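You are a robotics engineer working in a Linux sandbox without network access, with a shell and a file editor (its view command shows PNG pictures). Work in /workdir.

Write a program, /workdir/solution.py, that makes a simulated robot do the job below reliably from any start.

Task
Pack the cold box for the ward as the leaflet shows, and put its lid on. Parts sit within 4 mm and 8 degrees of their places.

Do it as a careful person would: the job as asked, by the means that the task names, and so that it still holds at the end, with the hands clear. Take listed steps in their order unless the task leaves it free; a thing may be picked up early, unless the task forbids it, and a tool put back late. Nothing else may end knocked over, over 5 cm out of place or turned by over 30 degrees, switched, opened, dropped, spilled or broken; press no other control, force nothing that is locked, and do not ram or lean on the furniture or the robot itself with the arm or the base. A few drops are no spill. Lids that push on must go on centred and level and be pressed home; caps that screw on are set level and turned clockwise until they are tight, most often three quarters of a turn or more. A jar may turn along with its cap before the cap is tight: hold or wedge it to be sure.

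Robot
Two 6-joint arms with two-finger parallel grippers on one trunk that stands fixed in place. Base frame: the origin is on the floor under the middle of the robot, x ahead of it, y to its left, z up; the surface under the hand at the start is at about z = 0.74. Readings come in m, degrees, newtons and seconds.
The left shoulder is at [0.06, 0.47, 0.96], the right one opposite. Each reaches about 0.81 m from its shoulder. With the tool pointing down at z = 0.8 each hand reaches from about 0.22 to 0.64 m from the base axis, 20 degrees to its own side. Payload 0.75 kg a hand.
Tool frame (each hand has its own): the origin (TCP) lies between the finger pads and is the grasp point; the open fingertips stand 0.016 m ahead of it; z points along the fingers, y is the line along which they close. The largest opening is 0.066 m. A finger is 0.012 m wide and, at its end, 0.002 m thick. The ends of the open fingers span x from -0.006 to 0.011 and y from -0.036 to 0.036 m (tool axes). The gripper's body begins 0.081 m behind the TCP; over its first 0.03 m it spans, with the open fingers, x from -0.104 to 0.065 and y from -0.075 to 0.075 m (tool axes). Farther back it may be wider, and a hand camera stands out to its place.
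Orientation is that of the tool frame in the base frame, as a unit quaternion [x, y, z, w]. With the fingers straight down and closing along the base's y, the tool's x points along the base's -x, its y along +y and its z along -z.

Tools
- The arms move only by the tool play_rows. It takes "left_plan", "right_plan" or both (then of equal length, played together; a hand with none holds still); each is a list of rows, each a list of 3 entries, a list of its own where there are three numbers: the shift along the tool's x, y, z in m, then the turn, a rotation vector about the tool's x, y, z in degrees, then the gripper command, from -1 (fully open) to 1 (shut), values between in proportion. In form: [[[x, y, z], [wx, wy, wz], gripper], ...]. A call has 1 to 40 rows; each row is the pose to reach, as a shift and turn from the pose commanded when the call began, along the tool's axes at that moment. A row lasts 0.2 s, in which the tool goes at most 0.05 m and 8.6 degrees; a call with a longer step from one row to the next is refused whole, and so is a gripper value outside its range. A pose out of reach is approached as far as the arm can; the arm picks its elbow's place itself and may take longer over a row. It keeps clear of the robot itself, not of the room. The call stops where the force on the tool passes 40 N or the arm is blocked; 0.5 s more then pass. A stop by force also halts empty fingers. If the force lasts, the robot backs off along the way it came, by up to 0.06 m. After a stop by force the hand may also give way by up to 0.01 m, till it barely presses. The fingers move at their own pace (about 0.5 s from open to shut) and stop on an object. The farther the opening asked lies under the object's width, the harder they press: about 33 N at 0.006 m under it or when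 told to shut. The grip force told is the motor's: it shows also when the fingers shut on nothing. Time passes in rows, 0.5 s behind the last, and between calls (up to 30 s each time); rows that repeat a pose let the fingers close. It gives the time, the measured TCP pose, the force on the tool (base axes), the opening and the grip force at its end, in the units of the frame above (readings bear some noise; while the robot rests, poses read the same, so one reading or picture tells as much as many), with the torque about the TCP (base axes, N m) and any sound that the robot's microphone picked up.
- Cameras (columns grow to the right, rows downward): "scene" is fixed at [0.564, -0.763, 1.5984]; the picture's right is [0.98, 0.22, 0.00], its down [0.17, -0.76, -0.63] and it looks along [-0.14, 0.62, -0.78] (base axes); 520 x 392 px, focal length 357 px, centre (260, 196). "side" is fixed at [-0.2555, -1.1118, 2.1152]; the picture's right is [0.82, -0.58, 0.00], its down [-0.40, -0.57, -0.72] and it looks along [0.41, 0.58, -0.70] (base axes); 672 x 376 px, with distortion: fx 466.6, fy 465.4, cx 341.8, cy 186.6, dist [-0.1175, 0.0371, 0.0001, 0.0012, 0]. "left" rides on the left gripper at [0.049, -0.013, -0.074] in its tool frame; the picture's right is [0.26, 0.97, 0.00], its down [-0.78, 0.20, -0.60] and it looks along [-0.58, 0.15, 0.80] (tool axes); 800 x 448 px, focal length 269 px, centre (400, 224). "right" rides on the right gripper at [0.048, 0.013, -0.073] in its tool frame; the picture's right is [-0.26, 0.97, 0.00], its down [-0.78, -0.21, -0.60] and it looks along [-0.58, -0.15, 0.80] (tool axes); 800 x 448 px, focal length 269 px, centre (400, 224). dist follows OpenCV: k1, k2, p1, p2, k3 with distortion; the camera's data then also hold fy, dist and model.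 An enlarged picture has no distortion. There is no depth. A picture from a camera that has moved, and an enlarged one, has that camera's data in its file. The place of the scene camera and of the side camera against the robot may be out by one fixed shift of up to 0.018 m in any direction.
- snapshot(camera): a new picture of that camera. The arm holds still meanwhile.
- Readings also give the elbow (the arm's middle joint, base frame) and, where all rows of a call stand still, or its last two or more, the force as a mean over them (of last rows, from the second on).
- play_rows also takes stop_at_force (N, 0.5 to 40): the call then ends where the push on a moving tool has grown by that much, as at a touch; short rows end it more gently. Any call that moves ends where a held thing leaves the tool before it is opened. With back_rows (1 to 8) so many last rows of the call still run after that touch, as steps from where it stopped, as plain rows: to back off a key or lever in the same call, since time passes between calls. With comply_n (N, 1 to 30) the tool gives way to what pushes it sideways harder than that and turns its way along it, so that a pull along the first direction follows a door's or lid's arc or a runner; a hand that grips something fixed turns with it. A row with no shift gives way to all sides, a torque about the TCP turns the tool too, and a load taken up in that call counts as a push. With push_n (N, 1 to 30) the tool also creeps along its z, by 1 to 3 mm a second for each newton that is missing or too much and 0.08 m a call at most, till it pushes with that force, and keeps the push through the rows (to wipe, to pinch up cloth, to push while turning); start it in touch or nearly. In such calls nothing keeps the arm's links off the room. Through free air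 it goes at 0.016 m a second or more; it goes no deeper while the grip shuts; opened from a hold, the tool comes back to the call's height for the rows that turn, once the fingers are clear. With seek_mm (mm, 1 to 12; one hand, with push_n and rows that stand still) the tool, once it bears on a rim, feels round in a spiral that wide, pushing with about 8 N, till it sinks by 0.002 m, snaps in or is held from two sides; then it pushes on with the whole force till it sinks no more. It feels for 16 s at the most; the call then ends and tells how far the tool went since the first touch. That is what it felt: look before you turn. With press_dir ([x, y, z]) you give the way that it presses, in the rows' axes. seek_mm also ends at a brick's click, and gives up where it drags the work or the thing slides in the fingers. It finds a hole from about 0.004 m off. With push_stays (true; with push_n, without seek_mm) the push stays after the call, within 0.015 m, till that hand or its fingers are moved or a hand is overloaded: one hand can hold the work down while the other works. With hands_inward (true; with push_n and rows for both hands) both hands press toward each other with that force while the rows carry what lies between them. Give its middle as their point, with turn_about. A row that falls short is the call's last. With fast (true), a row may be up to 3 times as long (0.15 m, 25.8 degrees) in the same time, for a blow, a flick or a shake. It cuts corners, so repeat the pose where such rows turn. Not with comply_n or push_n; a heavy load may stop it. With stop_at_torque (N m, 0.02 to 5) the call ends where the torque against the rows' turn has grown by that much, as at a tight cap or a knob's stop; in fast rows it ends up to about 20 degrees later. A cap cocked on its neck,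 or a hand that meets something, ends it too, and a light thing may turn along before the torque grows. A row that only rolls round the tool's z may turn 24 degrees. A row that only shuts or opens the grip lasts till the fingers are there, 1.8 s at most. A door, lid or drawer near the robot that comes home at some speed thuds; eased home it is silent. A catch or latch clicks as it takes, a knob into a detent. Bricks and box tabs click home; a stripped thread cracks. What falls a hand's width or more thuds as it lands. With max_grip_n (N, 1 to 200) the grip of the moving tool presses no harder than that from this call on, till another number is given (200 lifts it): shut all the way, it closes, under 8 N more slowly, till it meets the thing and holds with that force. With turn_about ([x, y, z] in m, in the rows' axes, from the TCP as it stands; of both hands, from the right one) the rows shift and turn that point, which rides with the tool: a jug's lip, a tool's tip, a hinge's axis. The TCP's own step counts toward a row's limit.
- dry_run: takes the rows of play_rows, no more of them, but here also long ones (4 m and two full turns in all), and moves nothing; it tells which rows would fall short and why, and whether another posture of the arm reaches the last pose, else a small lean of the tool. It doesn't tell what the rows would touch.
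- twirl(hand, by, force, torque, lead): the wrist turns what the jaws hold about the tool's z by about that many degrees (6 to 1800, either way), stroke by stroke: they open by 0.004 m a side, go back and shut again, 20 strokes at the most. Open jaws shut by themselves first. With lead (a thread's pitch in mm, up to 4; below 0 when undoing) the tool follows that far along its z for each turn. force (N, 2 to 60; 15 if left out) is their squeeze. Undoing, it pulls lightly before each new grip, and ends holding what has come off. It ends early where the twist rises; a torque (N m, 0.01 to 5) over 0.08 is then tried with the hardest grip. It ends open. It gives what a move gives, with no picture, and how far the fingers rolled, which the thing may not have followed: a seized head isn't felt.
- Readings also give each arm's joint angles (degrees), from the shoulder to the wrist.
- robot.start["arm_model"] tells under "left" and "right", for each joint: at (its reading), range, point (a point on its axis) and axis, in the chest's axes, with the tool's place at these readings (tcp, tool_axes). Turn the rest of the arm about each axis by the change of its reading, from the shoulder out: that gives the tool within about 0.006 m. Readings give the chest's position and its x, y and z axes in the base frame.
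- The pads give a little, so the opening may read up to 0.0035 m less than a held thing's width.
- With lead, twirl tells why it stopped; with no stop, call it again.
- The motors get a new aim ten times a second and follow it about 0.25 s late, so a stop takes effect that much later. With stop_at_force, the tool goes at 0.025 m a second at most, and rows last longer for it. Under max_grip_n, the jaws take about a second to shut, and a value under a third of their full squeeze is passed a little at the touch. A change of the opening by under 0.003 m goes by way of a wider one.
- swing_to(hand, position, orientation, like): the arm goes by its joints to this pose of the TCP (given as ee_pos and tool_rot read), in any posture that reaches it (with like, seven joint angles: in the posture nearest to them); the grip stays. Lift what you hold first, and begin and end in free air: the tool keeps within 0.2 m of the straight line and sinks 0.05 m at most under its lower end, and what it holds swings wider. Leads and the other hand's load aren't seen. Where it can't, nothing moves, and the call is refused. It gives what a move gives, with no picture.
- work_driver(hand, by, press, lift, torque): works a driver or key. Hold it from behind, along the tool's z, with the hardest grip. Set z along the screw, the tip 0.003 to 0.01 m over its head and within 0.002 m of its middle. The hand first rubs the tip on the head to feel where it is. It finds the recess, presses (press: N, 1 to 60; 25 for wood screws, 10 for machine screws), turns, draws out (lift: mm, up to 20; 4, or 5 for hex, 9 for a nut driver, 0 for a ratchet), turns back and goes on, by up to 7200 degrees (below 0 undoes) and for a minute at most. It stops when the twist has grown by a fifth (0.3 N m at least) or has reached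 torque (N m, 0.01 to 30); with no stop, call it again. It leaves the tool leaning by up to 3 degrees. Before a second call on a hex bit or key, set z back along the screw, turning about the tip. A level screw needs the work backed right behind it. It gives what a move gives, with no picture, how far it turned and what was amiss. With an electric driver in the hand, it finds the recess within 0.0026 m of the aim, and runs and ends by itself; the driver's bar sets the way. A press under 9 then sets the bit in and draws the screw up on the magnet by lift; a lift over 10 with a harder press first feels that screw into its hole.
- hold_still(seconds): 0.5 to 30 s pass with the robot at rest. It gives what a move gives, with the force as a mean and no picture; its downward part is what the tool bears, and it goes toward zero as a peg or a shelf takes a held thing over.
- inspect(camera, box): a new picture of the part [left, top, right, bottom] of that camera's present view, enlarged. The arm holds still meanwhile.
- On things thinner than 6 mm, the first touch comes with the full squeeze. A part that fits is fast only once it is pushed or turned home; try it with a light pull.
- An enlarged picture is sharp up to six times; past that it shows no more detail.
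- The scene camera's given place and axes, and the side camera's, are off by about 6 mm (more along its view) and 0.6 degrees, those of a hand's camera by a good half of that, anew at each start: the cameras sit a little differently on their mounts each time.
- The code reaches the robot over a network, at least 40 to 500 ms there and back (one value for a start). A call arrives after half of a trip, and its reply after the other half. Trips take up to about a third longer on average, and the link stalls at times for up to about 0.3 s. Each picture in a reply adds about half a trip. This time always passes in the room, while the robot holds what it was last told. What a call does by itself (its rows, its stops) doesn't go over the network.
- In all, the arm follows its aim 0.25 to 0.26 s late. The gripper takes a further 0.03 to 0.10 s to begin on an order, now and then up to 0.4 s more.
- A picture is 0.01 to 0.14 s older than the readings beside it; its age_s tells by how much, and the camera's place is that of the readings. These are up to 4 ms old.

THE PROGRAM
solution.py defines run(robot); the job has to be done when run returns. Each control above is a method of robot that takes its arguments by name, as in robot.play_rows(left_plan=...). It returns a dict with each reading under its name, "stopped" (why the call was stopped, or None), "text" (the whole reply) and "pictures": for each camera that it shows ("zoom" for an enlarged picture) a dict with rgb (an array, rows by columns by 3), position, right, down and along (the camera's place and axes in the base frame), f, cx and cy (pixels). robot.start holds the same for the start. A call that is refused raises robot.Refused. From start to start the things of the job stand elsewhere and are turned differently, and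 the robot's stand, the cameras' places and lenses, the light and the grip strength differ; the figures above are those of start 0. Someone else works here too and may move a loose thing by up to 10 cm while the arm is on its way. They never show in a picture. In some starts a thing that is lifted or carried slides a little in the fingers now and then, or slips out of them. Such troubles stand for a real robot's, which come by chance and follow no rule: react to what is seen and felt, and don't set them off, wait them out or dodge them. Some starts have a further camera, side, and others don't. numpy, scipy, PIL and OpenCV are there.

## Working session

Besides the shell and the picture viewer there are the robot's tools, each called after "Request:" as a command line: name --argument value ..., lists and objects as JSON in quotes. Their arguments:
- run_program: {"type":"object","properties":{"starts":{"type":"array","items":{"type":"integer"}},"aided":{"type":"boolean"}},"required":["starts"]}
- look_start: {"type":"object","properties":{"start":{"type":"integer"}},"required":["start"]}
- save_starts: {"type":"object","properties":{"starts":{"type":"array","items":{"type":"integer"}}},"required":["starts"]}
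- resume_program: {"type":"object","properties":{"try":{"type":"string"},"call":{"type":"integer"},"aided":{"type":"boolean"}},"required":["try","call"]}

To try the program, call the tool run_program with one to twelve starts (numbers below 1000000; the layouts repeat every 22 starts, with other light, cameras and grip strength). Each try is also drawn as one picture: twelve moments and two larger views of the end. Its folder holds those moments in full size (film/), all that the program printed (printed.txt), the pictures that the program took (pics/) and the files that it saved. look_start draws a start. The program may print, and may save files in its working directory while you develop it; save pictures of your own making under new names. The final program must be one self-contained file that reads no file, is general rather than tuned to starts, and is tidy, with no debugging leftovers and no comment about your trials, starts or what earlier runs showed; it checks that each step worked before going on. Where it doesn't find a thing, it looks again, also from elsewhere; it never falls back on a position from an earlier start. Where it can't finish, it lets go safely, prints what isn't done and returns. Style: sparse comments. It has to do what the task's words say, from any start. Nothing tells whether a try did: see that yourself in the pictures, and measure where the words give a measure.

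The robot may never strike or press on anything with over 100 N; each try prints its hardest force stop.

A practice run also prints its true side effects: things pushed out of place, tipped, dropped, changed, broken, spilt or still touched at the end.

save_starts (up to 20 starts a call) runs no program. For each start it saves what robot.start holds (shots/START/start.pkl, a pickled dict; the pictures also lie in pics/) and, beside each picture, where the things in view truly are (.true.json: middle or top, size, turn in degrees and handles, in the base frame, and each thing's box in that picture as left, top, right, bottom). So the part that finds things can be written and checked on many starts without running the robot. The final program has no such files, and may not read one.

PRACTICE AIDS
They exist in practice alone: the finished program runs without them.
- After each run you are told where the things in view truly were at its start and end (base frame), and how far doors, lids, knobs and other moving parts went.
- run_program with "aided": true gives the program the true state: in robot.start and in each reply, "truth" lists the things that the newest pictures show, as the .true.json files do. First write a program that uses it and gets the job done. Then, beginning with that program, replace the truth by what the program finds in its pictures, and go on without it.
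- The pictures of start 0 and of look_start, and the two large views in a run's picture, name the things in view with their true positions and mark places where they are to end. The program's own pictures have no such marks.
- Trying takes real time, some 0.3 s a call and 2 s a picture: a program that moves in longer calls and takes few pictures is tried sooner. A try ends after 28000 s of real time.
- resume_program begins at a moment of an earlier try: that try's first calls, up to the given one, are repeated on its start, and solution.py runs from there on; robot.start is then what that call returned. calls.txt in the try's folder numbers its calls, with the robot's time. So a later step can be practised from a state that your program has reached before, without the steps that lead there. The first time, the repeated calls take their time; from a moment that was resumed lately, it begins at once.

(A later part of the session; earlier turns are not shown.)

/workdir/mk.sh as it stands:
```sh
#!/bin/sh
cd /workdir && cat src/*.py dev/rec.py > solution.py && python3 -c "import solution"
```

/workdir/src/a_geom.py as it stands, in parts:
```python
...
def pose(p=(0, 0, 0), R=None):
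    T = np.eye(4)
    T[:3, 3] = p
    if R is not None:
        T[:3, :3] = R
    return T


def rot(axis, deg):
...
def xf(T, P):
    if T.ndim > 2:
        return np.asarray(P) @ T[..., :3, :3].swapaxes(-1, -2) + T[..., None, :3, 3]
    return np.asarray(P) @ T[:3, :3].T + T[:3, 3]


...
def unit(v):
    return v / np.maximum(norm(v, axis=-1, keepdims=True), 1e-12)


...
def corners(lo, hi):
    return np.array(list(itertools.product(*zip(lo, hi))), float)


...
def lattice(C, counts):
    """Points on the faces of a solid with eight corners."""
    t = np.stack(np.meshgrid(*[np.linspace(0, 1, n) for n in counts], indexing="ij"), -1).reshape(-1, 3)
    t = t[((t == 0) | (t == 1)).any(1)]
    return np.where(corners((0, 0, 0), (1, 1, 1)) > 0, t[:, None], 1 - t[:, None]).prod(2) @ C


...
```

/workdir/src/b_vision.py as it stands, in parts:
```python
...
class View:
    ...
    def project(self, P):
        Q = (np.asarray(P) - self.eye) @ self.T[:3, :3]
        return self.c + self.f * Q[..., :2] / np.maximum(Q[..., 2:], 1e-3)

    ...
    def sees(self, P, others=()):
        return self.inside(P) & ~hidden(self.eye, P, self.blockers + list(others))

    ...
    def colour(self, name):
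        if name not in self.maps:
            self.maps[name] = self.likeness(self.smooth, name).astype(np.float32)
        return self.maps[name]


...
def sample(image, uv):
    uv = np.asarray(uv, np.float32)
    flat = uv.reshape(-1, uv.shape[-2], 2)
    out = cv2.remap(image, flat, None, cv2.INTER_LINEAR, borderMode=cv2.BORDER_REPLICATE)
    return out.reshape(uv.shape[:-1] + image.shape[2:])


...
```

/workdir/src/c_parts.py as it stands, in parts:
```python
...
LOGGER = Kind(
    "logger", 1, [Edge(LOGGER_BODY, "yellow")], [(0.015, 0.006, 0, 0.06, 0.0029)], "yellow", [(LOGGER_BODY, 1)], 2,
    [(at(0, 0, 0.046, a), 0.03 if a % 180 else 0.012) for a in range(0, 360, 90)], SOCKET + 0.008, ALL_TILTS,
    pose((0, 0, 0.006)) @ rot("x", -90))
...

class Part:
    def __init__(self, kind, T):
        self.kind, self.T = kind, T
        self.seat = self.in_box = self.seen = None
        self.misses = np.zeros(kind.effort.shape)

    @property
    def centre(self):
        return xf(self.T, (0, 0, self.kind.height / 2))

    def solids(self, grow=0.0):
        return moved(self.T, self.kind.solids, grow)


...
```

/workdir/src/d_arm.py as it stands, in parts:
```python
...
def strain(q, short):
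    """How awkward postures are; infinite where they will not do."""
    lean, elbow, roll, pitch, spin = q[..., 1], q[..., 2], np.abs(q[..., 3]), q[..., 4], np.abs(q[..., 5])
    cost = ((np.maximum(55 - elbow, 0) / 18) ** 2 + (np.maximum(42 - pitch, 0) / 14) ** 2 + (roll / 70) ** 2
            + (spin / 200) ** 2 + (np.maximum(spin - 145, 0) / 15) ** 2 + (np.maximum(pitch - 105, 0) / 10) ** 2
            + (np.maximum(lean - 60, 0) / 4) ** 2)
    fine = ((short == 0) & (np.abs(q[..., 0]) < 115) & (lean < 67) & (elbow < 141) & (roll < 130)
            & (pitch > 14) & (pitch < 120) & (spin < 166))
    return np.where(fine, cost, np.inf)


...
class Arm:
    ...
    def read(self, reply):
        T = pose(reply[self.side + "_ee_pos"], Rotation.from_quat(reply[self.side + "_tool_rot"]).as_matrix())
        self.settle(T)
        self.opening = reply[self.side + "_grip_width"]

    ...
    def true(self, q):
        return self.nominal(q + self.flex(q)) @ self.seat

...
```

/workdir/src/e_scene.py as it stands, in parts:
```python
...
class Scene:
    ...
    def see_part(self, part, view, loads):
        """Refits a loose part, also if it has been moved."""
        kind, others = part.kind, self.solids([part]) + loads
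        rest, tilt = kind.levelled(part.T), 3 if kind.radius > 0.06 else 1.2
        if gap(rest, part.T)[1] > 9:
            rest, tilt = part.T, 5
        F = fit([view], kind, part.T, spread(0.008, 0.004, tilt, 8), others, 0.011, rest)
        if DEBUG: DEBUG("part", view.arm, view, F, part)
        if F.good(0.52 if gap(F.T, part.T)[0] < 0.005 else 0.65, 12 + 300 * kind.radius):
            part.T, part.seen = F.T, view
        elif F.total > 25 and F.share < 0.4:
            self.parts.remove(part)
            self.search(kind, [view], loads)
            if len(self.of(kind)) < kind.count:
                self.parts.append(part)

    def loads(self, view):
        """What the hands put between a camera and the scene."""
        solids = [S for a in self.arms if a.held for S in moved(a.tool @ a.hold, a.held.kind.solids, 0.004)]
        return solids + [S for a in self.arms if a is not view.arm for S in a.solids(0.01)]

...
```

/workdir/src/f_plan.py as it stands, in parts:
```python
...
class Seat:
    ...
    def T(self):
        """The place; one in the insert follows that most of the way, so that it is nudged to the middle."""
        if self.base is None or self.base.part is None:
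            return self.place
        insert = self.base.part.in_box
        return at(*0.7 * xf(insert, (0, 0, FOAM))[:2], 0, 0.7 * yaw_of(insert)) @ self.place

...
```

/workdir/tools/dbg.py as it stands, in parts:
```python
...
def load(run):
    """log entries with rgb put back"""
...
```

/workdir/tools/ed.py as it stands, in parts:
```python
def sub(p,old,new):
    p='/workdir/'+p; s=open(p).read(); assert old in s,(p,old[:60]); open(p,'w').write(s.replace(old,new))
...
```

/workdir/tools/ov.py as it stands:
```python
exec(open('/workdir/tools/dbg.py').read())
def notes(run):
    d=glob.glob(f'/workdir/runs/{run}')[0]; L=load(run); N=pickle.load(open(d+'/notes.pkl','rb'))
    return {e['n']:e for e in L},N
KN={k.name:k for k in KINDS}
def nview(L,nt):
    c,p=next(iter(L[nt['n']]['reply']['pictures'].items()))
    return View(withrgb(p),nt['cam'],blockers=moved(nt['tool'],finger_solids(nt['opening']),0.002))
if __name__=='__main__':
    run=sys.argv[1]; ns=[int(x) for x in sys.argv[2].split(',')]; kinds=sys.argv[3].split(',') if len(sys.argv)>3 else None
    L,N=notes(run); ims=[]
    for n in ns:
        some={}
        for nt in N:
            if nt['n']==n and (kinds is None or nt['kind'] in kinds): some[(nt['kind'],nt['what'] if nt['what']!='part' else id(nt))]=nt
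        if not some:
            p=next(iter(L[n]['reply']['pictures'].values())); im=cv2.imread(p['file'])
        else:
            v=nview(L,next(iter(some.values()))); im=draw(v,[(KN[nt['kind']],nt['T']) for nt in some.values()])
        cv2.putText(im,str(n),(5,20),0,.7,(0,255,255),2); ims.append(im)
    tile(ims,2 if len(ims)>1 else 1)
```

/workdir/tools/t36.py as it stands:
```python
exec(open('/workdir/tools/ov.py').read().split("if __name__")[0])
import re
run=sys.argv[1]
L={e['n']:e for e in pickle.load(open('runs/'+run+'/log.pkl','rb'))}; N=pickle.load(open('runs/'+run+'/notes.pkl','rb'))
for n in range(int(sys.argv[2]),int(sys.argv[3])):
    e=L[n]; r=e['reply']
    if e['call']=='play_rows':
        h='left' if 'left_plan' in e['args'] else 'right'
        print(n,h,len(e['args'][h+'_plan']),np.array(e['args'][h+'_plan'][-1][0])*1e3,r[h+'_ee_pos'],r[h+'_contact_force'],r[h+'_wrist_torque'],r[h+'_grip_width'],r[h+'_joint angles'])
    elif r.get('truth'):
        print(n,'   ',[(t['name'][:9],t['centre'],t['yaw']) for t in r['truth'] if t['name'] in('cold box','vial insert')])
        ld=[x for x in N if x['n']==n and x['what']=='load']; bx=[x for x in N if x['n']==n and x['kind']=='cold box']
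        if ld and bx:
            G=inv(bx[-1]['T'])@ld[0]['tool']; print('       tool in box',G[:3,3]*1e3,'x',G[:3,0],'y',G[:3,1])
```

View /workdir/view/a.png

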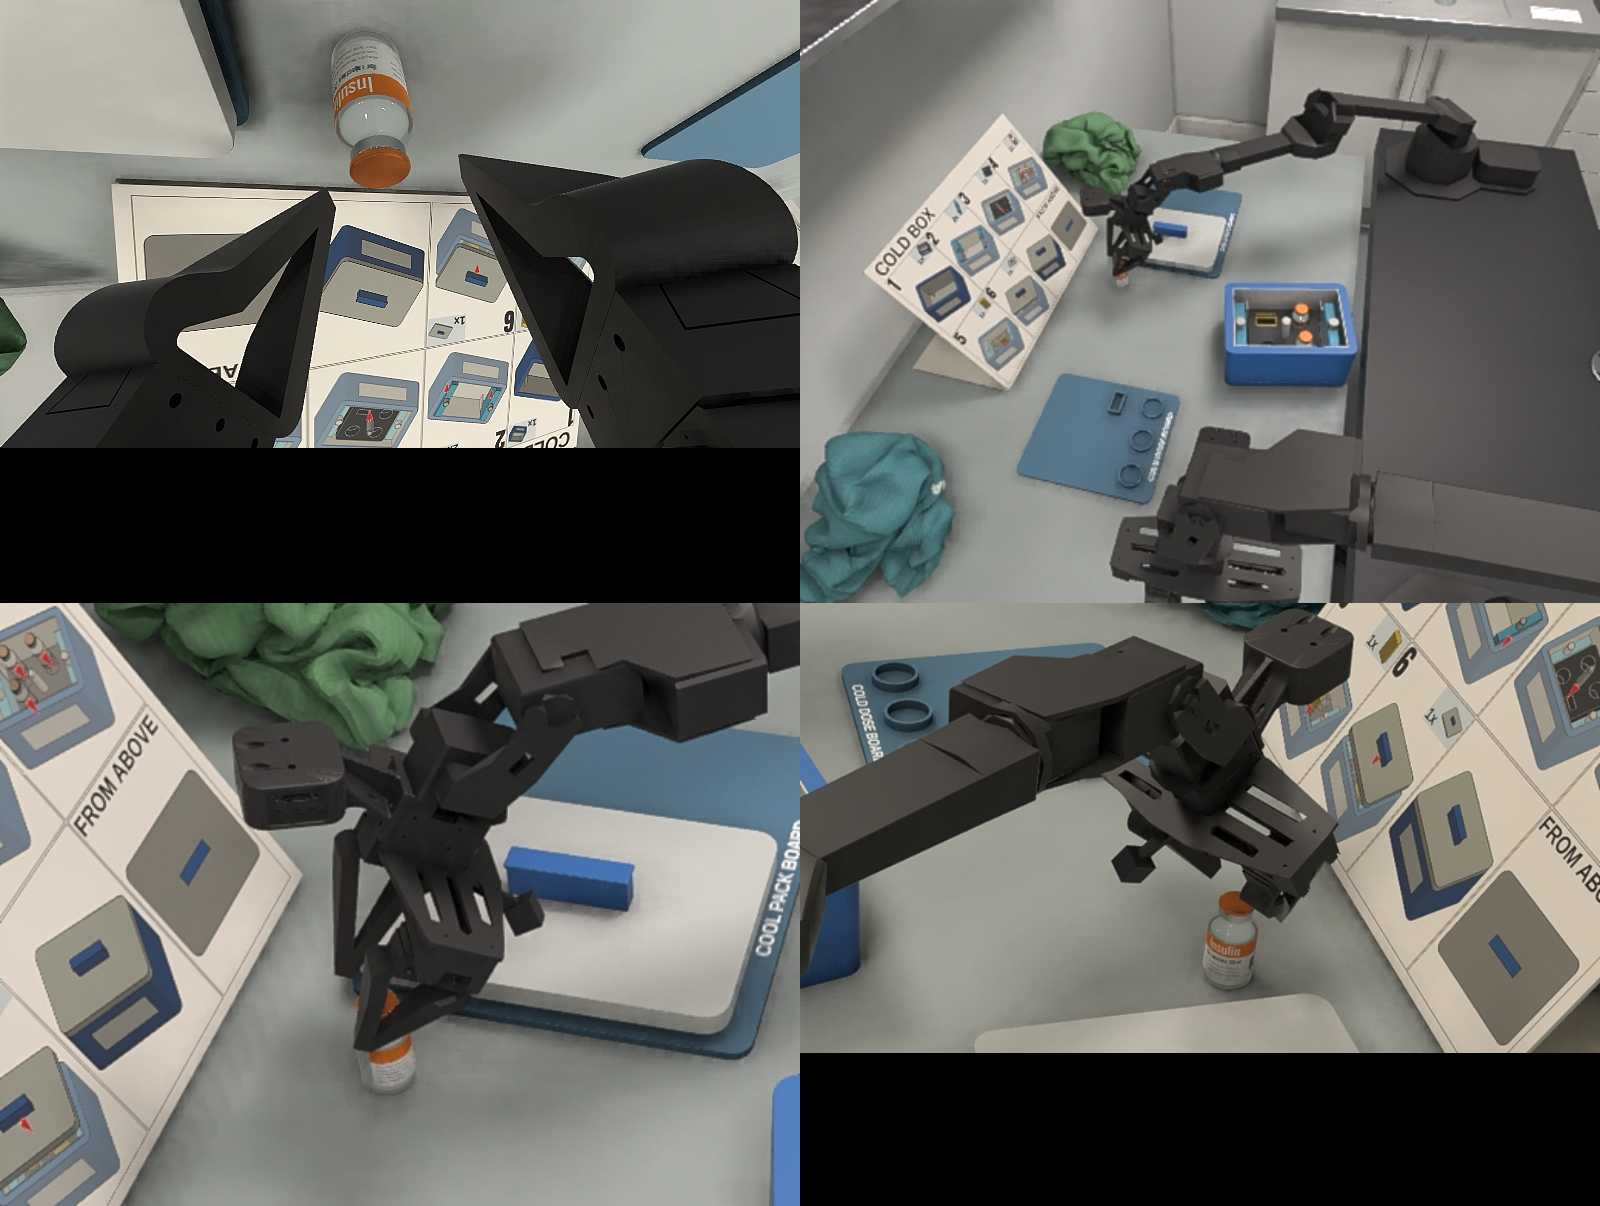

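```bash
cd /workdir && python3 tools/t36.py 016_start11 183 196; sed -n '/^18[0-9]\|^19[0-9]/p' runs/016_start11/debug.txt; tail -5 runs/017_start11/calls.txt; cat runs/017_start11/printed.txt | head -30
```

```text
183     [('cold box', [0.31, 0.004, 0.79], 12.0), ('vial inse', [0.312, 0.003, 0.792], 12.0)]
184 left 18 [ 457.3419  130.7752 -297.9169] [0.3395, 0.5005, 1.0163] [5.6, -0.7, 0.5] [-0.08, -0.1, 0.11] 0.0404 [0.4, -14.2, 0.0, 114.2, -9.5, 80.2, -87.8]
185 right 17 [-430.3856 -276.8769  109.9694] [0.6197, -0.1016, 0.8366] [-9.9, -6.5, 1.2] [-0.03, 0.07, 0.04] 0.0541 [33.8, 53.1, 0.0, 54.0, -2.2, 40.4, 4.4]
186     [('cold box', [0.31, 0.004, 0.79], 12.0), ('vial inse', [0.312, 0.003, 0.792], 12.0)]
187 right 4 [-4.76   -5.4934 23.2792] [0.6337, -0.0922, 0.8199] [-12.0, -7.0, 0.4] [0.1, -0.03, -0.05] 0.0541 [33.7, 59.3, 0.0, 45.0, -2.0, 43.0, 4.3]
188 right 6 [ 2.3654 -2.5286 34.7674] [0.6538, -0.0807, 0.8139] [-27.7, -17.2, 7.9] [0.04, -0.03, -0.06] 0.0541 [33.6, 67.2, 0.0, 31.0, -1.7, 47.2, 3.7]
189 right 5 [18.8701 -2.0689 16.8756] [0.6524, -0.0832, 0.8042] [8.6, 6.4, -0.5] [0.01, 0.09, 0.03] 0.0541 [33.5, 67.6, 0.0, 31.8, -1.8, 46.8, 3.4]
190 right 7 [ -8.3119   3.505  -65.8623] [0.6262, -0.0992, 0.8554] [12.2, 6.9, -2.4] [-0.03, 0.07, 0.05] 0.0541 [33.7, 52.8, 0.0, 51.2, -2.3, 42.4, 4.2]
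191 right 6 [19.3808 13.4031 11.5117] [0.6114, -0.0922, 0.8363] [10.0, 7.2, -3.3] [-0.07, 0.08, 0.01] 0.0541 [38.2, 51.0, 0.0, 60.8, -23.7, 33.3, 38.0]
192     [('cold box', [0.31, 0.004, 0.79], 12.0), ('vial inse', [0.312, 0.003, 0.792], 12.0)]
193 right 4 [12.656  -7.6053 37.2921] [0.6228, -0.0883, 0.8142] [-9.5, -6.8, 1.7] [0.08, -0.09, -0.05] 0.0541 [37.8, 55.9, 0.0, 55.5, -23.0, 33.8, 37.7]
194 right 6 [-2.3608 -4.266  34.5163] [0.6465, -0.0852, 0.7885] [-11.4, -8.8, 2.0] [0.07, -0.07, -0.01] 0.0541 [36.6, 64.1, 0.0, 44.2, -20.5, 35.9, 33.8]
195 right 3 [0. 0. 0.] [0.6483, -0.0864, 0.7892] [-10.2, -7.0, 4.1] [0.1, 0.03, 0.11] 0.0283 [36.6, 64.4, 0.0, 43.5, -21.2, 36.4, 34.0]
183    box 85 0.99 [-0.1 0.3 0.6 mm 0.0 0.2 0.1 deg]
183    part vial insert 147 0.66 [1.0 -1.2 0.0 mm 0.0 -0.2 0.2 deg]
183    part vial 59 0.86 [3.5 1.0 -0.1 mm 0.5 -1.0 0.3 deg]
183  SEATED vial True [-28.6 -33.4  52.7] err 1.3 mm 1.1 deg TRUE centre in box [-27. -32.  53.] yaw -126 tilt 0
183 MOVE vial right at [ 0.641 -0.092  0.766] a2 p30 c9.2 > [ 0.55 -0.08] tilt 0 yaw -30 t=314
186    part vial 58 1.00 [1.6 -3.7 1.5 mm -0.5 0.5 -0.1 deg]
189    STOPPED stopped in row 5 (right hand): the force on the tool passed its limit at 40 N (the readings are from after the stop); the commanded pose is now the measured one
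189   grasp err [-10.2 0.5 -11.1 mm -0.0 -1.3 -0.2 deg]
190 MOVE vial right at [ 0.643 -0.096  0.768] a1 p37 c9.3 > [ 0.4  -0.12] tilt 0 yaw 150 t=333
192    part vial 57 1.00 [-0.3 -0.2 0.2 mm 0.1 -0.1 -0.4 deg]
194   grasp err [0.4 -0.1 -0.0 mm -0.2 0.1 0.0 deg]
197    load 70 0.89 [-1.7 -0.9 -1.7 mm 0.1 0.3 -0.1 deg] open 28.3
199    load 66 0.86 [-0.2 -0.0 -0.0 mm 0.2 -0.0 -0.0 deg] open 28.3
199    box 63 0.68 [-0.9 8.5 -5.6 mm 1.2 -0.5 -0.7 deg]
189 329.1 s snapshot
190 329.4 s snapshot
191 329.7 s inspect
192 330.0 s snapshot
193 330.4 s inspect
taken
```

```bash
cd /workdir && python3 - <<'E'
exec(open('tools/ed.py').read())
sub('src/d_arm.py','(lean < 67)','(lean < 70.5)')
sub('src/d_arm.py','+ (np.maximum(lean - 60, 0) / 4) ** 2)','+ (np.maximum(lean - 60, 0) / 4) ** 2 + (np.maximum(40 - elbow, 0) / 6) ** 2)')
E
./mk.sh; grep -E "MOVE|SEATED|SLIPPED|STOPPED|TEXT| down|logger" runs/015_start17/debug.txt | head -60; cat tools/ov.py; cat tools/sim.py
```

```text
 21 MOVE cold box left at [0.529 0.025 0.79 ] a14 p15 c0.4 > [0.33 0.  ] tilt 0 yaw -153 t=40
 28 MOVE cold box left at [0.529 0.026 0.79 ] a9 p7 c0.4 > [0.33 0.  ] tilt 0 yaw -153 t=62
 30 MOVE cold box left at [0.572 0.065 0.79 ] a9 p7 c0.5 > [0.33 0.  ] tilt 0 yaw -153 t=66
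 42 MOVE cool pack right at [ 0.556 -0.408  0.78 ] a0 p-7 c1.2  t=94
 65  SEATED cool pack True [77.3 -0.9 53.3] err 1.6 mm 0.8 deg TRUE centre in box [77. -1. 53.] yaw -180 tilt 0
 65 MOVE cool pack right at [ 0.508 -0.275  0.783] a0 p22 c2.5  t=125
 92   down [6.6 2.3 0.1 mm 0.1 -0.9 0.3 deg]
 95 MOVE cool pack right at [0.552 0.006 0.779] a0 p37 c4.8  t=166
140   down [-1.3 -4.1 -0.2 mm -1.0 -0.1 -0.1 deg]
143 MOVE cool pack right at [ 0.464 -0.439  0.777] a12 p22 c2.7  t=251
175  SEATED cool pack True [-78.6  -1.2  53.8] err 1.3 mm 1.0 deg TRUE centre in box [-78.  -0.  53.] yaw 179 tilt 0
175 MOVE vial insert left at [0.509 0.425 0.782] a7 p0 c0.0  t=293
199  SEATED vial insert True [ 0.1  0.1 52.3] err 0.2 mm 0.5 deg TRUE centre in box [ 0.  1. 52.] yaw 0 tilt 0
199 MOVE vial left at [0.319 0.219 0.771] a21 p0 c0.5  t=329
224  SEATED vial True [-29.7 -30.3  52.5] err 1.1 mm 0.2 deg TRUE centre in box [-30. -30.  53.] yaw 155 tilt 0
224 MOVE vial left at [0.551 0.324 0.772] a23 p7 c0.9  t=359
252  SEATED vial True [-29.2  32.3  52.7] err 0.8 mm 0.5 deg TRUE centre in box [-29.  32.  53.] yaw 49 tilt 0
252 MOVE vial left at [0.598 0.224 0.771] a23 p7 c1.2  t=395
271  SEATED vial True [31.1 33.2 52.8] err 1.5 mm 1.0 deg TRUE centre in box [30. 32. 53.] yaw 51 tilt 0
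271 MOVE logger left at [0.412 0.208 0.744] a3 p-97 c19.8 > [0.36 0.25] tilt 90 yaw -30 t=422
273    part logger 82 1.00 [-1.8 0.6 -0.6 mm -0.0 0.1 0.0 deg]
282   down [0.4 1.4 0.9 mm 0.4 -0.5 -0.1 deg]
285 MOVE logger left at [0.371 0.28  0.745] a3 p-45 c10.4 > [0.34 0.28] tilt 0 yaw 59 t=447
287    part logger 57 0.97 [0.8 0.9 -3.4 mm 0.2 -0.3 -0.0 deg]
297   down [-0.5 -1.6 -0.7 mm -0.3 -0.0 -0.1 deg]
300 MOVE logger left at [0.341 0.278 0.769] a3 p0 c0.0  t=472
302    part logger 51 1.00 [-0.0 -0.7 -1.0 mm -0.3 -0.2 -0.4 deg]
335    part logger 30 0.94 [1.3 0.3 -1.1 mm 0.2 -0.3 0.3 deg]
335  SEATED logger True [ 30.2 -28.8  52.7] err 1.3 mm 0.4 deg TRUE centre in box [ 30. -29.  54.] yaw -180 tilt 0
337  SEATED cool pack True [-77.1  -0.6  52.8] err 1.3 mm 0.9 deg TRUE centre in box [-78.  -0.  53.] yaw 179 tilt 0
337  SEATED cool pack True [77.9 -3.5 53.3] err 3.4 mm 0.8 deg TRUE centre in box [77. -4. 53.] yaw -180 tilt 0
339  SEATED cool pack True [76.5 -2.9 53.3] err 3.5 mm 0.5 deg TRUE centre in box [77. -4. 53.] yaw -180 tilt 0
341  SEATED cool pack False [76.5 -2.9 53.3] err 3.5 mm 0.5 deg TRUE centre in box [77. -4. 53.] yaw -180 tilt 0
341  SEATED vial False [31.1 33.2 52.8] err 1.8 mm 1.0 deg TRUE centre in box [30. 32. 53.] yaw 51 tilt 0
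343  SEATED vial True [30.5 32.5 52.8] err 1.5 mm 0.3 deg TRUE centre in box [30. 32. 53.] yaw 51 tilt 0
343  SEATED vial True [-29.6 -29.9  52.5] err 1.5 mm 0.8 deg TRUE centre in box [-31. -29.  53.] yaw 155 tilt 0
343  SEATED vial True [-29.6  32.1  52.7] err 1.2 mm 0.1 deg TRUE centre in box [-30.  32.  53.] yaw 49 tilt 0
343  SEATED logger False [ 30.2 -28.8  52.7] err 1.3 mm 0.4 deg TRUE centre in box [ 30. -29.  54.] yaw -180 tilt 0
345  SEATED logger False [ 30.2 -28.8  52.7] err 1.3 mm 0.4 deg TRUE centre in box [ 30. -29.  54.] yaw -180 tilt 0
347  SEATED logger True [ 30.  -29.   53.3] err 1.4 mm 0.2 deg TRUE centre in box [ 30. -29.  54.] yaw -180 tilt 0
347 MOVE cool pack right at [ 0.268 -0.024  0.793] a0 p-7 c2.5  t=526
378  SEATED cool pack True [76.8 -2.1 53.5] err 2.7 mm 0.4 deg TRUE centre in box [76. -3. 53.] yaw -180 tilt 0
380  SEATED cool pack True [-77.2  -0.5  54.4] err 1.5 mm 0.9 deg TRUE centre in box [-78.  -0.  53.] yaw 179 tilt 0
380  SEATED cool pack True [76.9 -2.3 53.2] err 2.8 mm 0.3 deg TRUE centre in box [76. -3. 53.] yaw -180 tilt 0
380  SEATED vial True [30.5 32.3 52.7] err 1.4 mm 0.1 deg TRUE centre in box [30. 31. 53.] yaw 51 tilt 0
380  SEATED vial True [-30.1 -29.9  52.8] err 1.8 mm 0.7 deg TRUE centre in box [-31. -30.  53.] yaw 155 tilt 0
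380  SEATED vial True [-30.2  31.8  52.1] err 1.8 mm 0.6 deg TRUE centre in box [-30.  32.  53.] yaw 49 tilt 0
380  SEATED logger False [ 30.  -29.   53.3] err 1.4 mm 0.2 deg TRUE centre in box [ 30. -29.  54.] yaw -180 tilt 0
382  SEATED logger False [ 30.  -29.   53.3] err 1.4 mm 0.2 deg TRUE centre in box [ 30. -29.  54.] yaw -180 tilt 0
384  SEATED logger False [ 30.  -29.   53.3] err 1.4 mm 0.2 deg TRUE centre in box [ 30. -29.  54.] yaw -180 tilt 0
384 MOVE logger left at [0.302 0.022 0.817] a3 p0 c0.0  t=574
387    part logger 21 0.40 [-3.3 7.9 -0.6 mm 1.8 0.8 -0.5 deg]
397 MOVE logger left at [0.289 0.028 0.815] a3 p0 c0.1  t=607
399    part logger 31 0.63 [-0.5 -2.2 0.4 mm -2.7 0.2 -0.2 deg]
exec(open('/workdir/tools/dbg.py').read())
def notes(run):
    d=glob.glob(f'/workdir/runs/{run}')[0]; L=load(run); N=pickle.load(open(d+'/notes.pkl','rb'))
    return {e['n']:e for e in L},N
KN={k.name:k for k in KINDS}
def nview(L,nt):
    c,p=next(iter(L[nt['n']]['reply']['pictures'].items()))
    return View(withrgb(p),nt['cam'],blockers=moved(nt['tool'],finger_solids(nt['opening']),0.002))
if __name__=='__main__':
    run=sys.argv[1]; ns=[int(x) for x in sys.argv[2].split(',')]; kinds=sys.argv[3].split(',') if len(sys.argv)>3 else None
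    L,N=notes(run); ims=[]
    for n in ns:
        some={}
        for nt in N:
            if nt['n']==n and (kinds is None or nt['kind'] in kinds): some[(nt['kind'],nt['what'] if nt['what']!='part' else id(nt))]=nt
        if not some:
            p=next(iter(L[n]['reply']['pictures'].values())); im=cv2.imread(p['file'])
        else:
            v=nview(L,next(iter(some.values()))); im=draw(v,[(KN[nt['kind']],nt['T']) for nt in some.values()])
        cv2.putText(im,str(n),(5,20),0,.7,(0,255,255),2); ims.append(im)
    tile(ims,2 if len(ims)>1 else 1)
"""planner only, on true layouts"""
import time
exec(open('/workdir/tools/dbg.py').read())
def layout(s):
    seen={}
    for f in glob.glob(f'shots/{s}/pics/*.true.json')+glob.glob(f'shots/{s+22}/pics/*.true.json'):
        d=json.load(open(f)); d=d if isinstance(d,list) else d.get('things',d)
        for t in d:
            if not any(u['name']==t['name'] and norm(np.subtract(u['centre'],t['centre']))<.02 for u in seen.values()): seen[len(seen)]=t
    class R: start=pickle.load(open(f'shots/{s}/start.pkl','rb'))
    arms=[Arm(R,h) for h in('left','right')]; S=Scene(arms); S.bare[:]=1; S.bare[CELLS[...,0]<.19]=-1
    for t in seen.values():
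        k=NAMES.get(t['name'])
        if k:
            if t['tilt']>45: T=at(*t['centre'][:2],t['foot_top_z'][0] if k is not VIAL else TABLE,t['yaw']+(90 if k is VIAL and s!=16 else -90 if k is VIAL else 0))@k.rests[1]
            else: T=at(*t['centre'],t['yaw'])@pose((0,0,-k.height/2))
            S.parts.append(Part(k,T))
        elif 'board' in t['name']:
            Q=xf(inv(at(*t['centre'],t['yaw'])),CELLS); S.bare[(abs(Q[...,0])<t['size'][0]/2)&(abs(Q[...,1])<t['size'][1]/2)]=-1
    S.box=S.of(BOX)[0]
    for a in arms: a.q=a.home
    return S
def say(m): 
    k=m.part.kind; G=m.part.T@k.grasps[m.index]
    return '%s%s p%d c%.1f%s'%(k.name.split()[-1],m.arm.side[0].upper(),k.pitches[m.index[1]],m.cost,'' if m.target is None else '>(%.2f,%.2f%s)'%(*m.target[:2,3],' lying' if tilt_of(m.target)>45 else ''))
if __name__=='__main__':
  for s in map(int,sys.argv[1:]):
    S=layout(s); t=time.time(); P=Planner(S); out=[]
    if s==int(sys.argv[1]): print([(x.kind.name,int(np.isfinite(x.ease).sum()),round(x.ease.min(),2)) for x in P.seats],time.time()-t)
    plan=P.box_plan()
    if plan:
        m,way=plan; P.box_goal=m.target; P.reserved=[Part(BOX,T) for T in drag_path(S.box.T,m.target)]
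        for p in way:
            a=P.aside(p)
            if a is None: out.append('CANNOT '+p.kind.name); continue
            out.append('aside '+say(a)); p.T=a.target
        out.append(say(m)+' yaw %.0f>%.0f'%(yaw_of(S.box.T),yaw_of(m.target))); S.box.T=m.target; P.reserved=[]; P.box_goal=None
    for k in(PACK,INSERT,VIAL,LOGGER,LID):
        for n in range(k.count+3):
            if not P.free(k) or not [p for p in S.of(k) if p.seat is None]: break
            m=P.choose(k); out.append(say(m))
            if not np.isfinite(m.cost): out.append('FAIL'); break
            if m.target is not None: m.part.T=m.target
            else:
                seat=min(P.free(k),key=lambda x:x.costs(m.arm,S.box.T)[m.index]); seat.part=m.part; m.part.seat=seat; m.part.in_box=seat.T; m.part.T=S.box.T@seat.T
    print(s,'n=%d %.0fs'%(len(S.parts),time.time()-t),' | '.join(out),flush=True)
```

```bash
cd /workdir && cat tools/dbg.py; python3 tools/ov.py 015_start17 273,287,302,335 none; grep -l logger shots/*/pics/*.true.json | head -2; python3 - <<'E'
import json,glob
for s in range(22):
    seen=None
    for f in glob.glob(f'/workdir/shots/{s}/pics/*.true.json')+glob.glob(f'/workdir/shots/{s+22}/pics/*.true.json'):
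        d=json.load(open(f)); d=d if isinstance(d,list) else d.get('things',d)
        for t in d:
            if 'logger' in t['name']: seen=t
    print(s,{k:seen[k] for k in ('centre','yaw','tilt')} if seen else None)
E
```

```text
import sys,glob,pickle,json,os
sys.path.insert(0,'/workdir/tools')
exec(''.join(open(f).read() for f in sorted(glob.glob('/workdir/src/*.py'))))
np.set_printoptions(precision=4,suppress=True,linewidth=170)
def draw(view,items,scale=1,others=(),crop=None):
    im=cv2.resize(view.rgb[...,::-1].astype('u1'),None,fx=scale,fy=scale,interpolation=cv2.INTER_CUBIC)
    for shape,T in items:
        P,t,n,w=measure(view,shape,T,3,others); uv=view.project(xf(T,P)); r=np.abs((n*(t-uv)).sum(1))
        for q,ww,rr in zip((uv+.5)*scale-.5,w,r):
            cv2.circle(im,(int(q[0]*16),int(q[1]*16)),14,(0,255,0) if ww>0 and rr<1.3 else (0,0,255),-1,cv2.LINE_AA,4)
    if crop: im=im[crop[1]*scale:crop[3]*scale,crop[0]*scale:crop[2]*scale]
    return im
def tile(ims,cols,out='/workdir/view/a.png',scale=1):
    ims=[cv2.resize(i,None,fx=scale,fy=scale,interpolation=cv2.INTER_AREA) if scale!=1 else i for i in ims]
    h=max(i.shape[0] for i in ims);w=max(i.shape[1] for i in ims); S=np.zeros(((len(ims)+cols-1)//cols*h,cols*w,3),np.uint8)
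    for k,i in enumerate(ims): S[k//cols*h:k//cols*h+i.shape[0],k%cols*w:k%cols*w+i.shape[1]]=i
    cv2.imwrite(out,S)
def logpics(run): return [e for e in pickle.load(open(glob.glob(f'/workdir/runs/{run}*/log.pkl')[0],'rb')) if e['kind']=='pic']
def vrect(view,T,ra,rb,res,grid=.005,ax=(0,1)):
    from rect import rect
    p={'rgb':view.rgb.astype('u1'),'f':view.f,'cx':view.c[0]+.5,'cy':view.c[1]+.5,'position':view.eye,'right':view.T[:3,0],'down':view.T[:3,1],'along':view.T[:3,2]}
    return rect(p,T[:3,3],T[:3,ax[0]],T[:3,ax[1]],ra,rb,res,grid)
def tcp(s,h): return pose(s[h+'_ee_pos'],Rotation.from_quat(s[h+'_tool_rot']).as_matrix())
def shapefit(make,x0,data,sig,rounds=(5,3,3,3),info=None):
    """alternate pose fits and shape updates; data: list of [view,T]"""
    x=np.array(x0,float); info=spread(.02,.02,5,5) if info is None else info
    for reach in rounds:
        sh=make(x); Js=[];rs=[]
        for i,(v,T) in enumerate(data):
            F=fit([v],sh,T,info,reaches=(reach,)); T=F.T; data[i][1]=T
            solids=moved(T,sh.solids,-.0006); rows=[]
            pert=[make(x+1e-5*np.eye(len(x))[k]) for k in range(len(x))]
            for ie,e in enumerate(sh.edges):
                P,uv,n=e.samples(v,T,3); ok=v.sees(xf(T,P),solids)
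                if not ok.any(): continue
                P,uv,n=P[ok],uv[ok],n[ok]; r,sc=find_steps(v,e,uv,n,reach)
                W=xf(T,P); G=np.hstack([n*v.f,-(n*(uv-v.c)).sum(1,keepdims=True)])@v.T[:3,:3].T/v.depth(W)[:,None]
                J=np.hstack([G,np.cross(W-xf(T,sh.centre),G)])
                if e.normal is None: order=cv2.convexHull(v.project(xf(T,e.points)).astype('f4'),returnPoints=False).ravel()
                else: order=np.arange(len(e.points))
                A=e.points[order];Bb=e.points[np.roll(order,-1)];d=Bb-A
                t=np.clip(((P[:,None]-A)*d).sum(2)/np.maximum((d*d).sum(1),1e-14),0,1); k=norm(A+t[...,None]*d-P[:,None],axis=2).argmin(1); t=t[np.arange(len(P)),k][:,None]
                S=[]
                for p in pert:
                    dp=(p.edges[ie].points-e.points)/1e-5; dP=dp[order[k]]*(1-t)+dp[np.roll(order,-1)[k]]*t
                    S.append((G*(dP@T[:3,:3].T)).sum(1))
                w=(sc>.2)/(1+(r/(.3*reach))**2)
                rows.append(np.hstack([J,np.array(S).T,r[:,None]])*w[:,None])
            M=np.vstack(rows); Jp=M[:,:6]; M=M[:,6:]
            M=M-Jp@np.linalg.solve(Jp.T@Jp+info,Jp.T@M); Js.append(M)
        M=np.vstack(Js); H=M[:,:-1].T@M[:,:-1]+np.diag(1/np.array(sig)**2)
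        x=x+np.linalg.solve(H,M[:,:-1].T@M[:,-1]+(np.array(x0)-x)/np.array(sig)**2)
        print(np.round(x*1e3,2),'rms %.2f'%np.sqrt((M[:,-1]**2).mean()))
    print('sd',np.round(np.sqrt(np.diag(np.linalg.inv(H)))*1e3,2))
    return x
DEBUG=False
NAMES={'cold box':BOX,'cool pack':PACK,'insulin vial':VIAL,'temperature logger':LOGGER,'vial insert':INSERT,'cold box lid':LID}
def load(run):
    """log entries with rgb put back"""
    d=glob.glob(f'/workdir/runs/{run}')[0]; L=pickle.load(open(d+'/log.pkl','rb'))
    files=sorted(f for f in glob.glob(d+'/pics/*.png') if not os.path.basename(f).startswith('000_')); k=0
    for e in L:
        for c,p in e['reply']['pictures'].items():
            if e['call']=='start': f=d+f'/pics/000_{c}.png'
            else: f=files[k]; k+=1; assert f.endswith(c+'.png'),(f,c)
            p['file']=f
    return L
def withrgb(p): return dict(p,rgb=cv2.imread(p['file'])[...,::-1].copy())
class Replay:
    def __init__(s,L):
        s.L=L; s.start=dict(L[0]['reply'],pictures={c:withrgb(p) for c,p in L[0]['reply']['pictures'].items()})
    def snapshot(s,camera): return {'pictures':{camera:withrgb(s.next['reply']['pictures'][camera])}}
def truths(L):
    seen={}
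    for e in L:
        for t in e['reply'].get('truth',[]): seen[(t['name'],tuple(np.round(t['centre'],2)))]=t
    return list(seen.values())
def surveyed(s):
    L=load(f'011_start{s}'); r=Replay(L); arms={h:Arm(r,h) for h in('left','right')}; views=[]
    for h in arms:
        r.next=L[0]; views.append(arms[h].picture())
    for e in L:
        if e['call']=='snapshot': r.next=e; views.append(arms[e['args']['camera']].picture())
    for a in arms.values(): a.find_fingers([v for v in views if v.arm is a])
    for v in views: v.arm.place(v)
    S=Scene(list(arms.values())); S.find_box(views)
    return L,views,S
def crop(v,c,half,im=None,size=200):
    uv=v.project(c); r=half*v.f/v.depth(c); k=size/2/r
    M=np.array([[k,0,size/2-k*uv[0]],[0,k,size/2-k*uv[1]]])
    return cv2.warpAffine(v.rgb[...,::-1].astype('u1') if im is None else im,M,(size,size),flags=cv2.INTER_CUBIC)
shots/0/pics/000_left.true.json
shots/0/pics/000_right.true.json
0 {'centre': [0.545, 0.071, 0.77], 'yaw': 64.0, 'tilt': 0}
1 {'centre': [0.468, 0.061, 0.77], 'yaw': -69.0, 'tilt': 0}
2 {'centre': [0.405, 0.04, 0.77], 'yaw': 38.0, 'tilt': 0}
3 {'centre': [0.447, 0.108, 0.77], 'yaw': 132.0, 'tilt': 0}
4 {'centre': [0.445, -0.014, 0.77], 'yaw': -16.0, 'tilt': 0}
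5 {'centre': [0.446, 0.028, 0.77], 'yaw': 154.0, 'tilt': 0}
6 {'centre': [0.628, 0.293, 0.776], 'yaw': 10.0, 'tilt': 0}
7 {'centre': [0.308, 0.215, 0.77], 'yaw': -51.0, 'tilt': 0}
8 {'centre': [0.425, 0.385, 0.77], 'yaw': 14.0, 'tilt': 0}
9 {'centre': [0.422, 0.205, 0.77], 'yaw': -13.0, 'tilt': 0}
10 {'centre': [0.621, 0.008, 0.77], 'yaw': 70.0, 'tilt': 0}
11 {'centre': [0.377, 0.253, 0.77], 'yaw': -119.0, 'tilt': 0}
12 {'centre': [0.332, 0.265, 0.77], 'yaw': -168.0, 'tilt': 0}
13 {'centre': [0.38, 0.043, 0.77], 'yaw': -15.0, 'tilt': 0}
14 {'centre': [0.638, 0.183, 0.77], 'yaw': 77.0, 'tilt': 0}
15 {'centre': [0.306, 0.342, 0.77], 'yaw': 162.0, 'tilt': 0}
16 {'centre': [0.408, 0.338, 0.77], 'yaw': 15.0, 'tilt': 0}
17 {'centre': [0.409, 0.209, 0.746], 'yaw': 108.0, 'tilt': 90}
18 {'centre': [0.386, -0.068, 0.77], 'yaw': -103.0, 'tilt': 0}
19 {'centre': [0.422, 0.264, 0.77], 'yaw': 165.0, 'tilt': 0}
20 {'centre': [0.611, 0.048, 0.77], 'yaw': -15.0, 'tilt': 0}
21 {'centre': [0.615, 0.187, 0.77], 'yaw': -75.0, 'tilt': 0}
```

View /workdir/view/a.png

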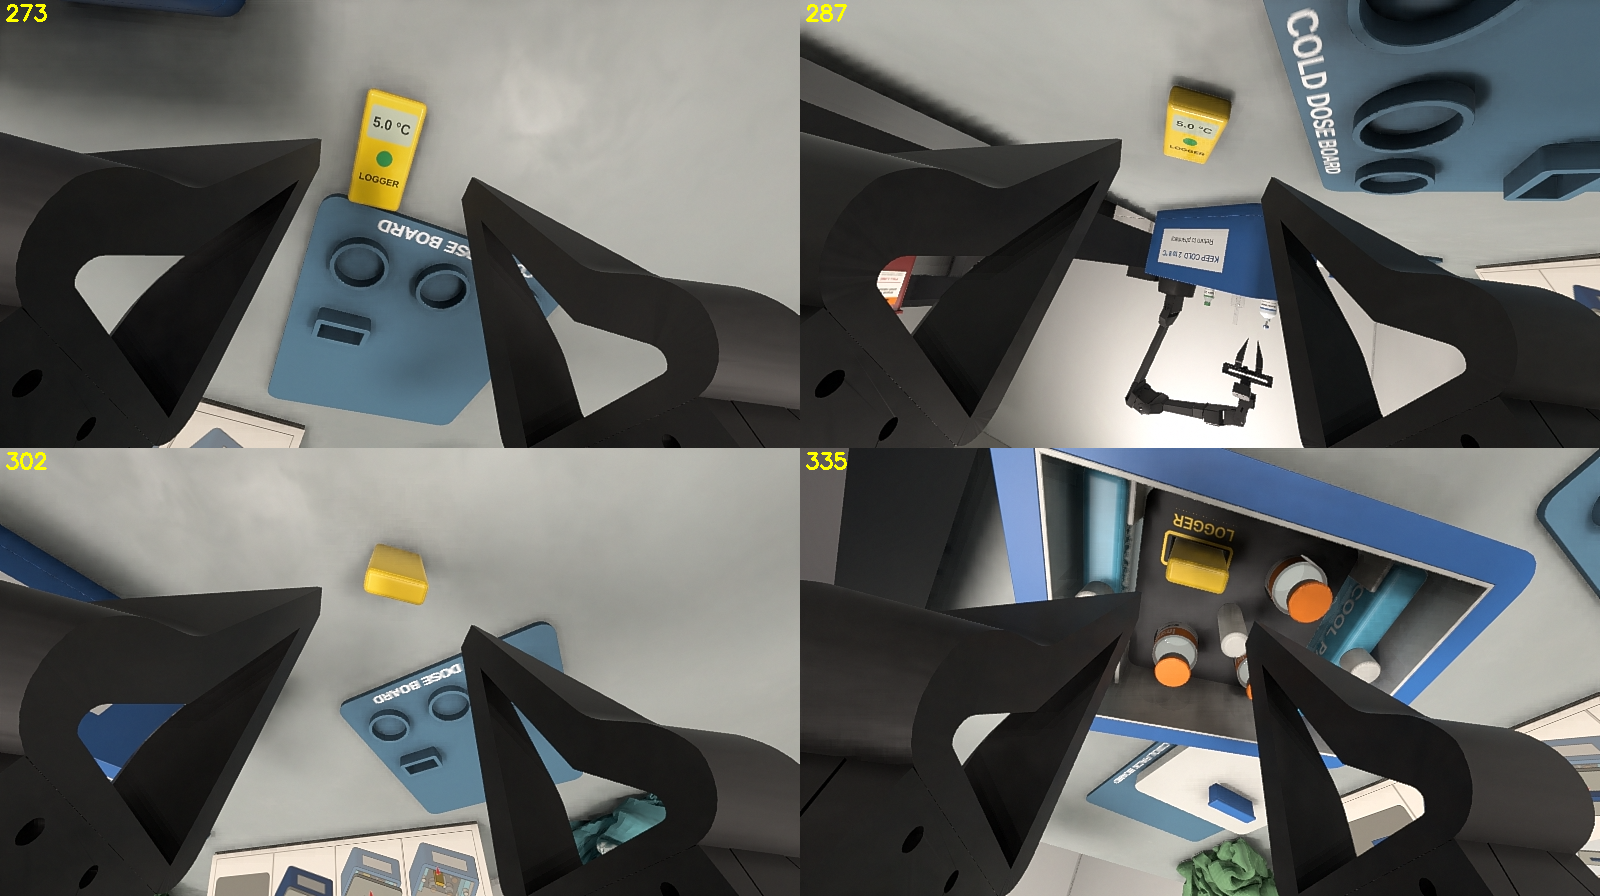

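```bash
cd /workdir && python3 - <<'E'
exec(open('tools/ed.py').read())
sub('src/c_parts.py','''

class Part:''','''DISPLAY = lattice(corners((-0.008, 0, 0.038), (0.008, 0, 0.049)), (5, 1, 4))


class Part:''')
sub('src/e_scene.py','''            part.T, part.seen = F.T, view
        elif F.total > 25''','''            part.T, part.seen = F.T, view
            if kind is LOGGER:
                self.read_display(part, view)
        elif F.total > 25''')
sub('src/e_scene.py','''    def loads(self, view):''','''    def read_display(self, part, view):
        """Turns the logger's frame over if a picture has its display at the end taken for its foot."""
        turned_over = part.T @ pose((0, 0, LOGGER.height)) @ rot("y", 180)
        facing = unit(view.eye - part.centre) @ part.T[:3, 1]
        ends = np.array([xf(T, DISPLAY + (0, 0.006 * np.sign(facing), 0)) for T in (part.T, turned_over)])
        if abs(facing) > 0.3 and view.sees(ends.reshape(-1, 3), self.solids([part])).mean() > 0.9:
            top, foot = (sample(view.colour("grey") - view.colour("yellow"), view.project(ends)) > 0.1).mean(1)
            if foot - top > 0.45:
                part.T = turned_over

    def loads(self, view):''')
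E
./mk.sh; cat > tools/t50.py <<'E'
exec(open('/workdir/tools/ov.py').read().split("if __name__")[0])
for run in sys.argv[1:]:
    L,N=notes(run)
    for nt in N:
        if nt['kind']=='logger' and nt['what']=='part' and nt['share']>.6 and nt['count']>17 and nt['T'][2,3]<.76:
            v=nview(L,nt); part=Part(LOGGER,nt['T'])
            over = part.T @ pose((0, 0, LOGGER.height)) @ rot("y", 180)
            facing = unit(v.eye - part.centre) @ part.T[:3, 1]
            ends = np.array([xf(T, DISPLAY + (0, 0.006 * np.sign(facing), 0)) for T in (part.T, over)])
            print(run,nt['n'],'facing %.2f'%facing,'sees %.2f'%v.sees(ends.reshape(-1,3)).mean(),(sample(v.colour("grey") - v.colour("yellow"), v.project(ends)) > 0.1).mean(1),(sample(v.colour("yellow"), v.project(ends)) > 0.3).mean(1))
E
python3 tools/t50.py 015_start17 016_start6 016_start1 016_start2 016_start9 016_start10 | awk '{k=$1; if(c[k]++<14) print}'
```

```text
015_start17 30 facing -0.83 sees 1.00 [0.75 0.  ] [0.25 1.  ]
015_start17 77 facing -0.78 sees 1.00 [0.75 0.05] [0.25 0.95]
015_start17 79 facing -0.75 sees 1.00 [0.75 0.  ] [0.25 1.  ]
015_start17 81 facing -0.73 sees 1.00 [0.75 0.  ] [0.25 1.  ]
015_start17 83 facing -0.71 sees 1.00 [0.75 0.  ] [0.25 1.  ]
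015_start17 85 facing -0.70 sees 1.00 [0.75 0.15] [0.25 0.85]
015_start17 87 facing -0.68 sees 1.00 [0.65 0.1 ] [0.2 0.6]
015_start17 109 facing -0.67 sees 0.55 [0.3 0. ] [0.5 0.8]
015_start17 111 facing -0.64 sees 0.72 [0.45 0.  ] [0.15 0.4 ]
015_start17 162 facing -0.72 sees 1.00 [0.75 0.  ] [0.25 1.  ]
015_start17 164 facing -0.70 sees 1.00 [0.75 0.  ] [0.25 1.  ]
015_start17 166 facing -0.69 sees 1.00 [0.75 0.1 ] [0.25 0.8 ]
015_start17 168 facing -0.70 sees 1.00 [0.75 0.  ] [0.25 1.  ]
015_start17 170 facing -0.65 sees 1.00 [0.3  0.05] [0.1 0.2]
016_start6 259 facing 0.27 sees 1.00 [0.  0.1] [1.  0.8]
016_start6 264 facing 0.26 sees 1.00 [0.  0.1] [1.   0.75]
016_start6 290 facing 0.50 sees 1.00 [0. 0.] [1. 1.]
016_start1 194 facing -0.35 sees 1.00 [0. 0.] [1. 1.]
016_start2 23 facing -0.07 sees 1.00 [1.   0.35] [0.   0.15]
016_start2 39 facing 0.08 sees 1.00 [0. 0.] [1.   0.95]
016_start2 192 facing 0.43 sees 1.00 [0. 0.] [1. 1.]
016_start2 194 facing 0.44 sees 0.78 [0.   0.05] [1.   0.95]
016_start2 199 facing 0.40 sees 1.00 [0. 0.] [1. 1.]
016_start2 211 facing 0.32 sees 1.00 [0.   0.05] [1. 0.]
016_start2 213 facing 0.33 sees 1.00 [0.2 1. ] [0. 0.]
016_start2 218 facing 0.30 sees 1.00 [0. 0.] [1. 1.]
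016_start2 220 facing 0.24 sees 1.00 [0. 0.] [1. 1.]
016_start9 78 facing 0.74 sees 1.00 [0.65 0.  ] [0.1 0.2]
016_start9 80 facing 0.77 sees 1.00 [0.75 0.1 ] [0.25 0.25]
016_start9 82 facing 0.77 sees 1.00 [0.75 0.05] [0.25 0.35]
016_start9 84 facing 0.76 sees 1.00 [0.75 0.  ] [0.2 0.4]
016_start9 86 facing 0.76 sees 1.00 [0.8  0.05] [0.15 0.25]
016_start9 88 facing 0.81 sees 1.00 [0.8 0. ] [0.1 0. ]
016_start9 100 facing 0.74 sees 1.00 [0.75 0.  ] [0.25 1.  ]
016_start9 205 facing -0.34 sees 1.00 [0. 0.] [1. 1.]
016_start10 160 facing 0.61 sees 0.50 [0.4 0. ] [0.6 1. ]
016_start10 166 facing 0.61 sees 0.23 [0. 0.] [1. 1.]
016_start10 179 facing 0.86 sees 1.00 [0. 0.] [1. 1.]
016_start10 185 facing 0.91 sees 1.00 [0. 0.] [1. 1.]
016_start10 199 facing 0.40 sees 1.00 [0. 0.] [1. 1.]
```

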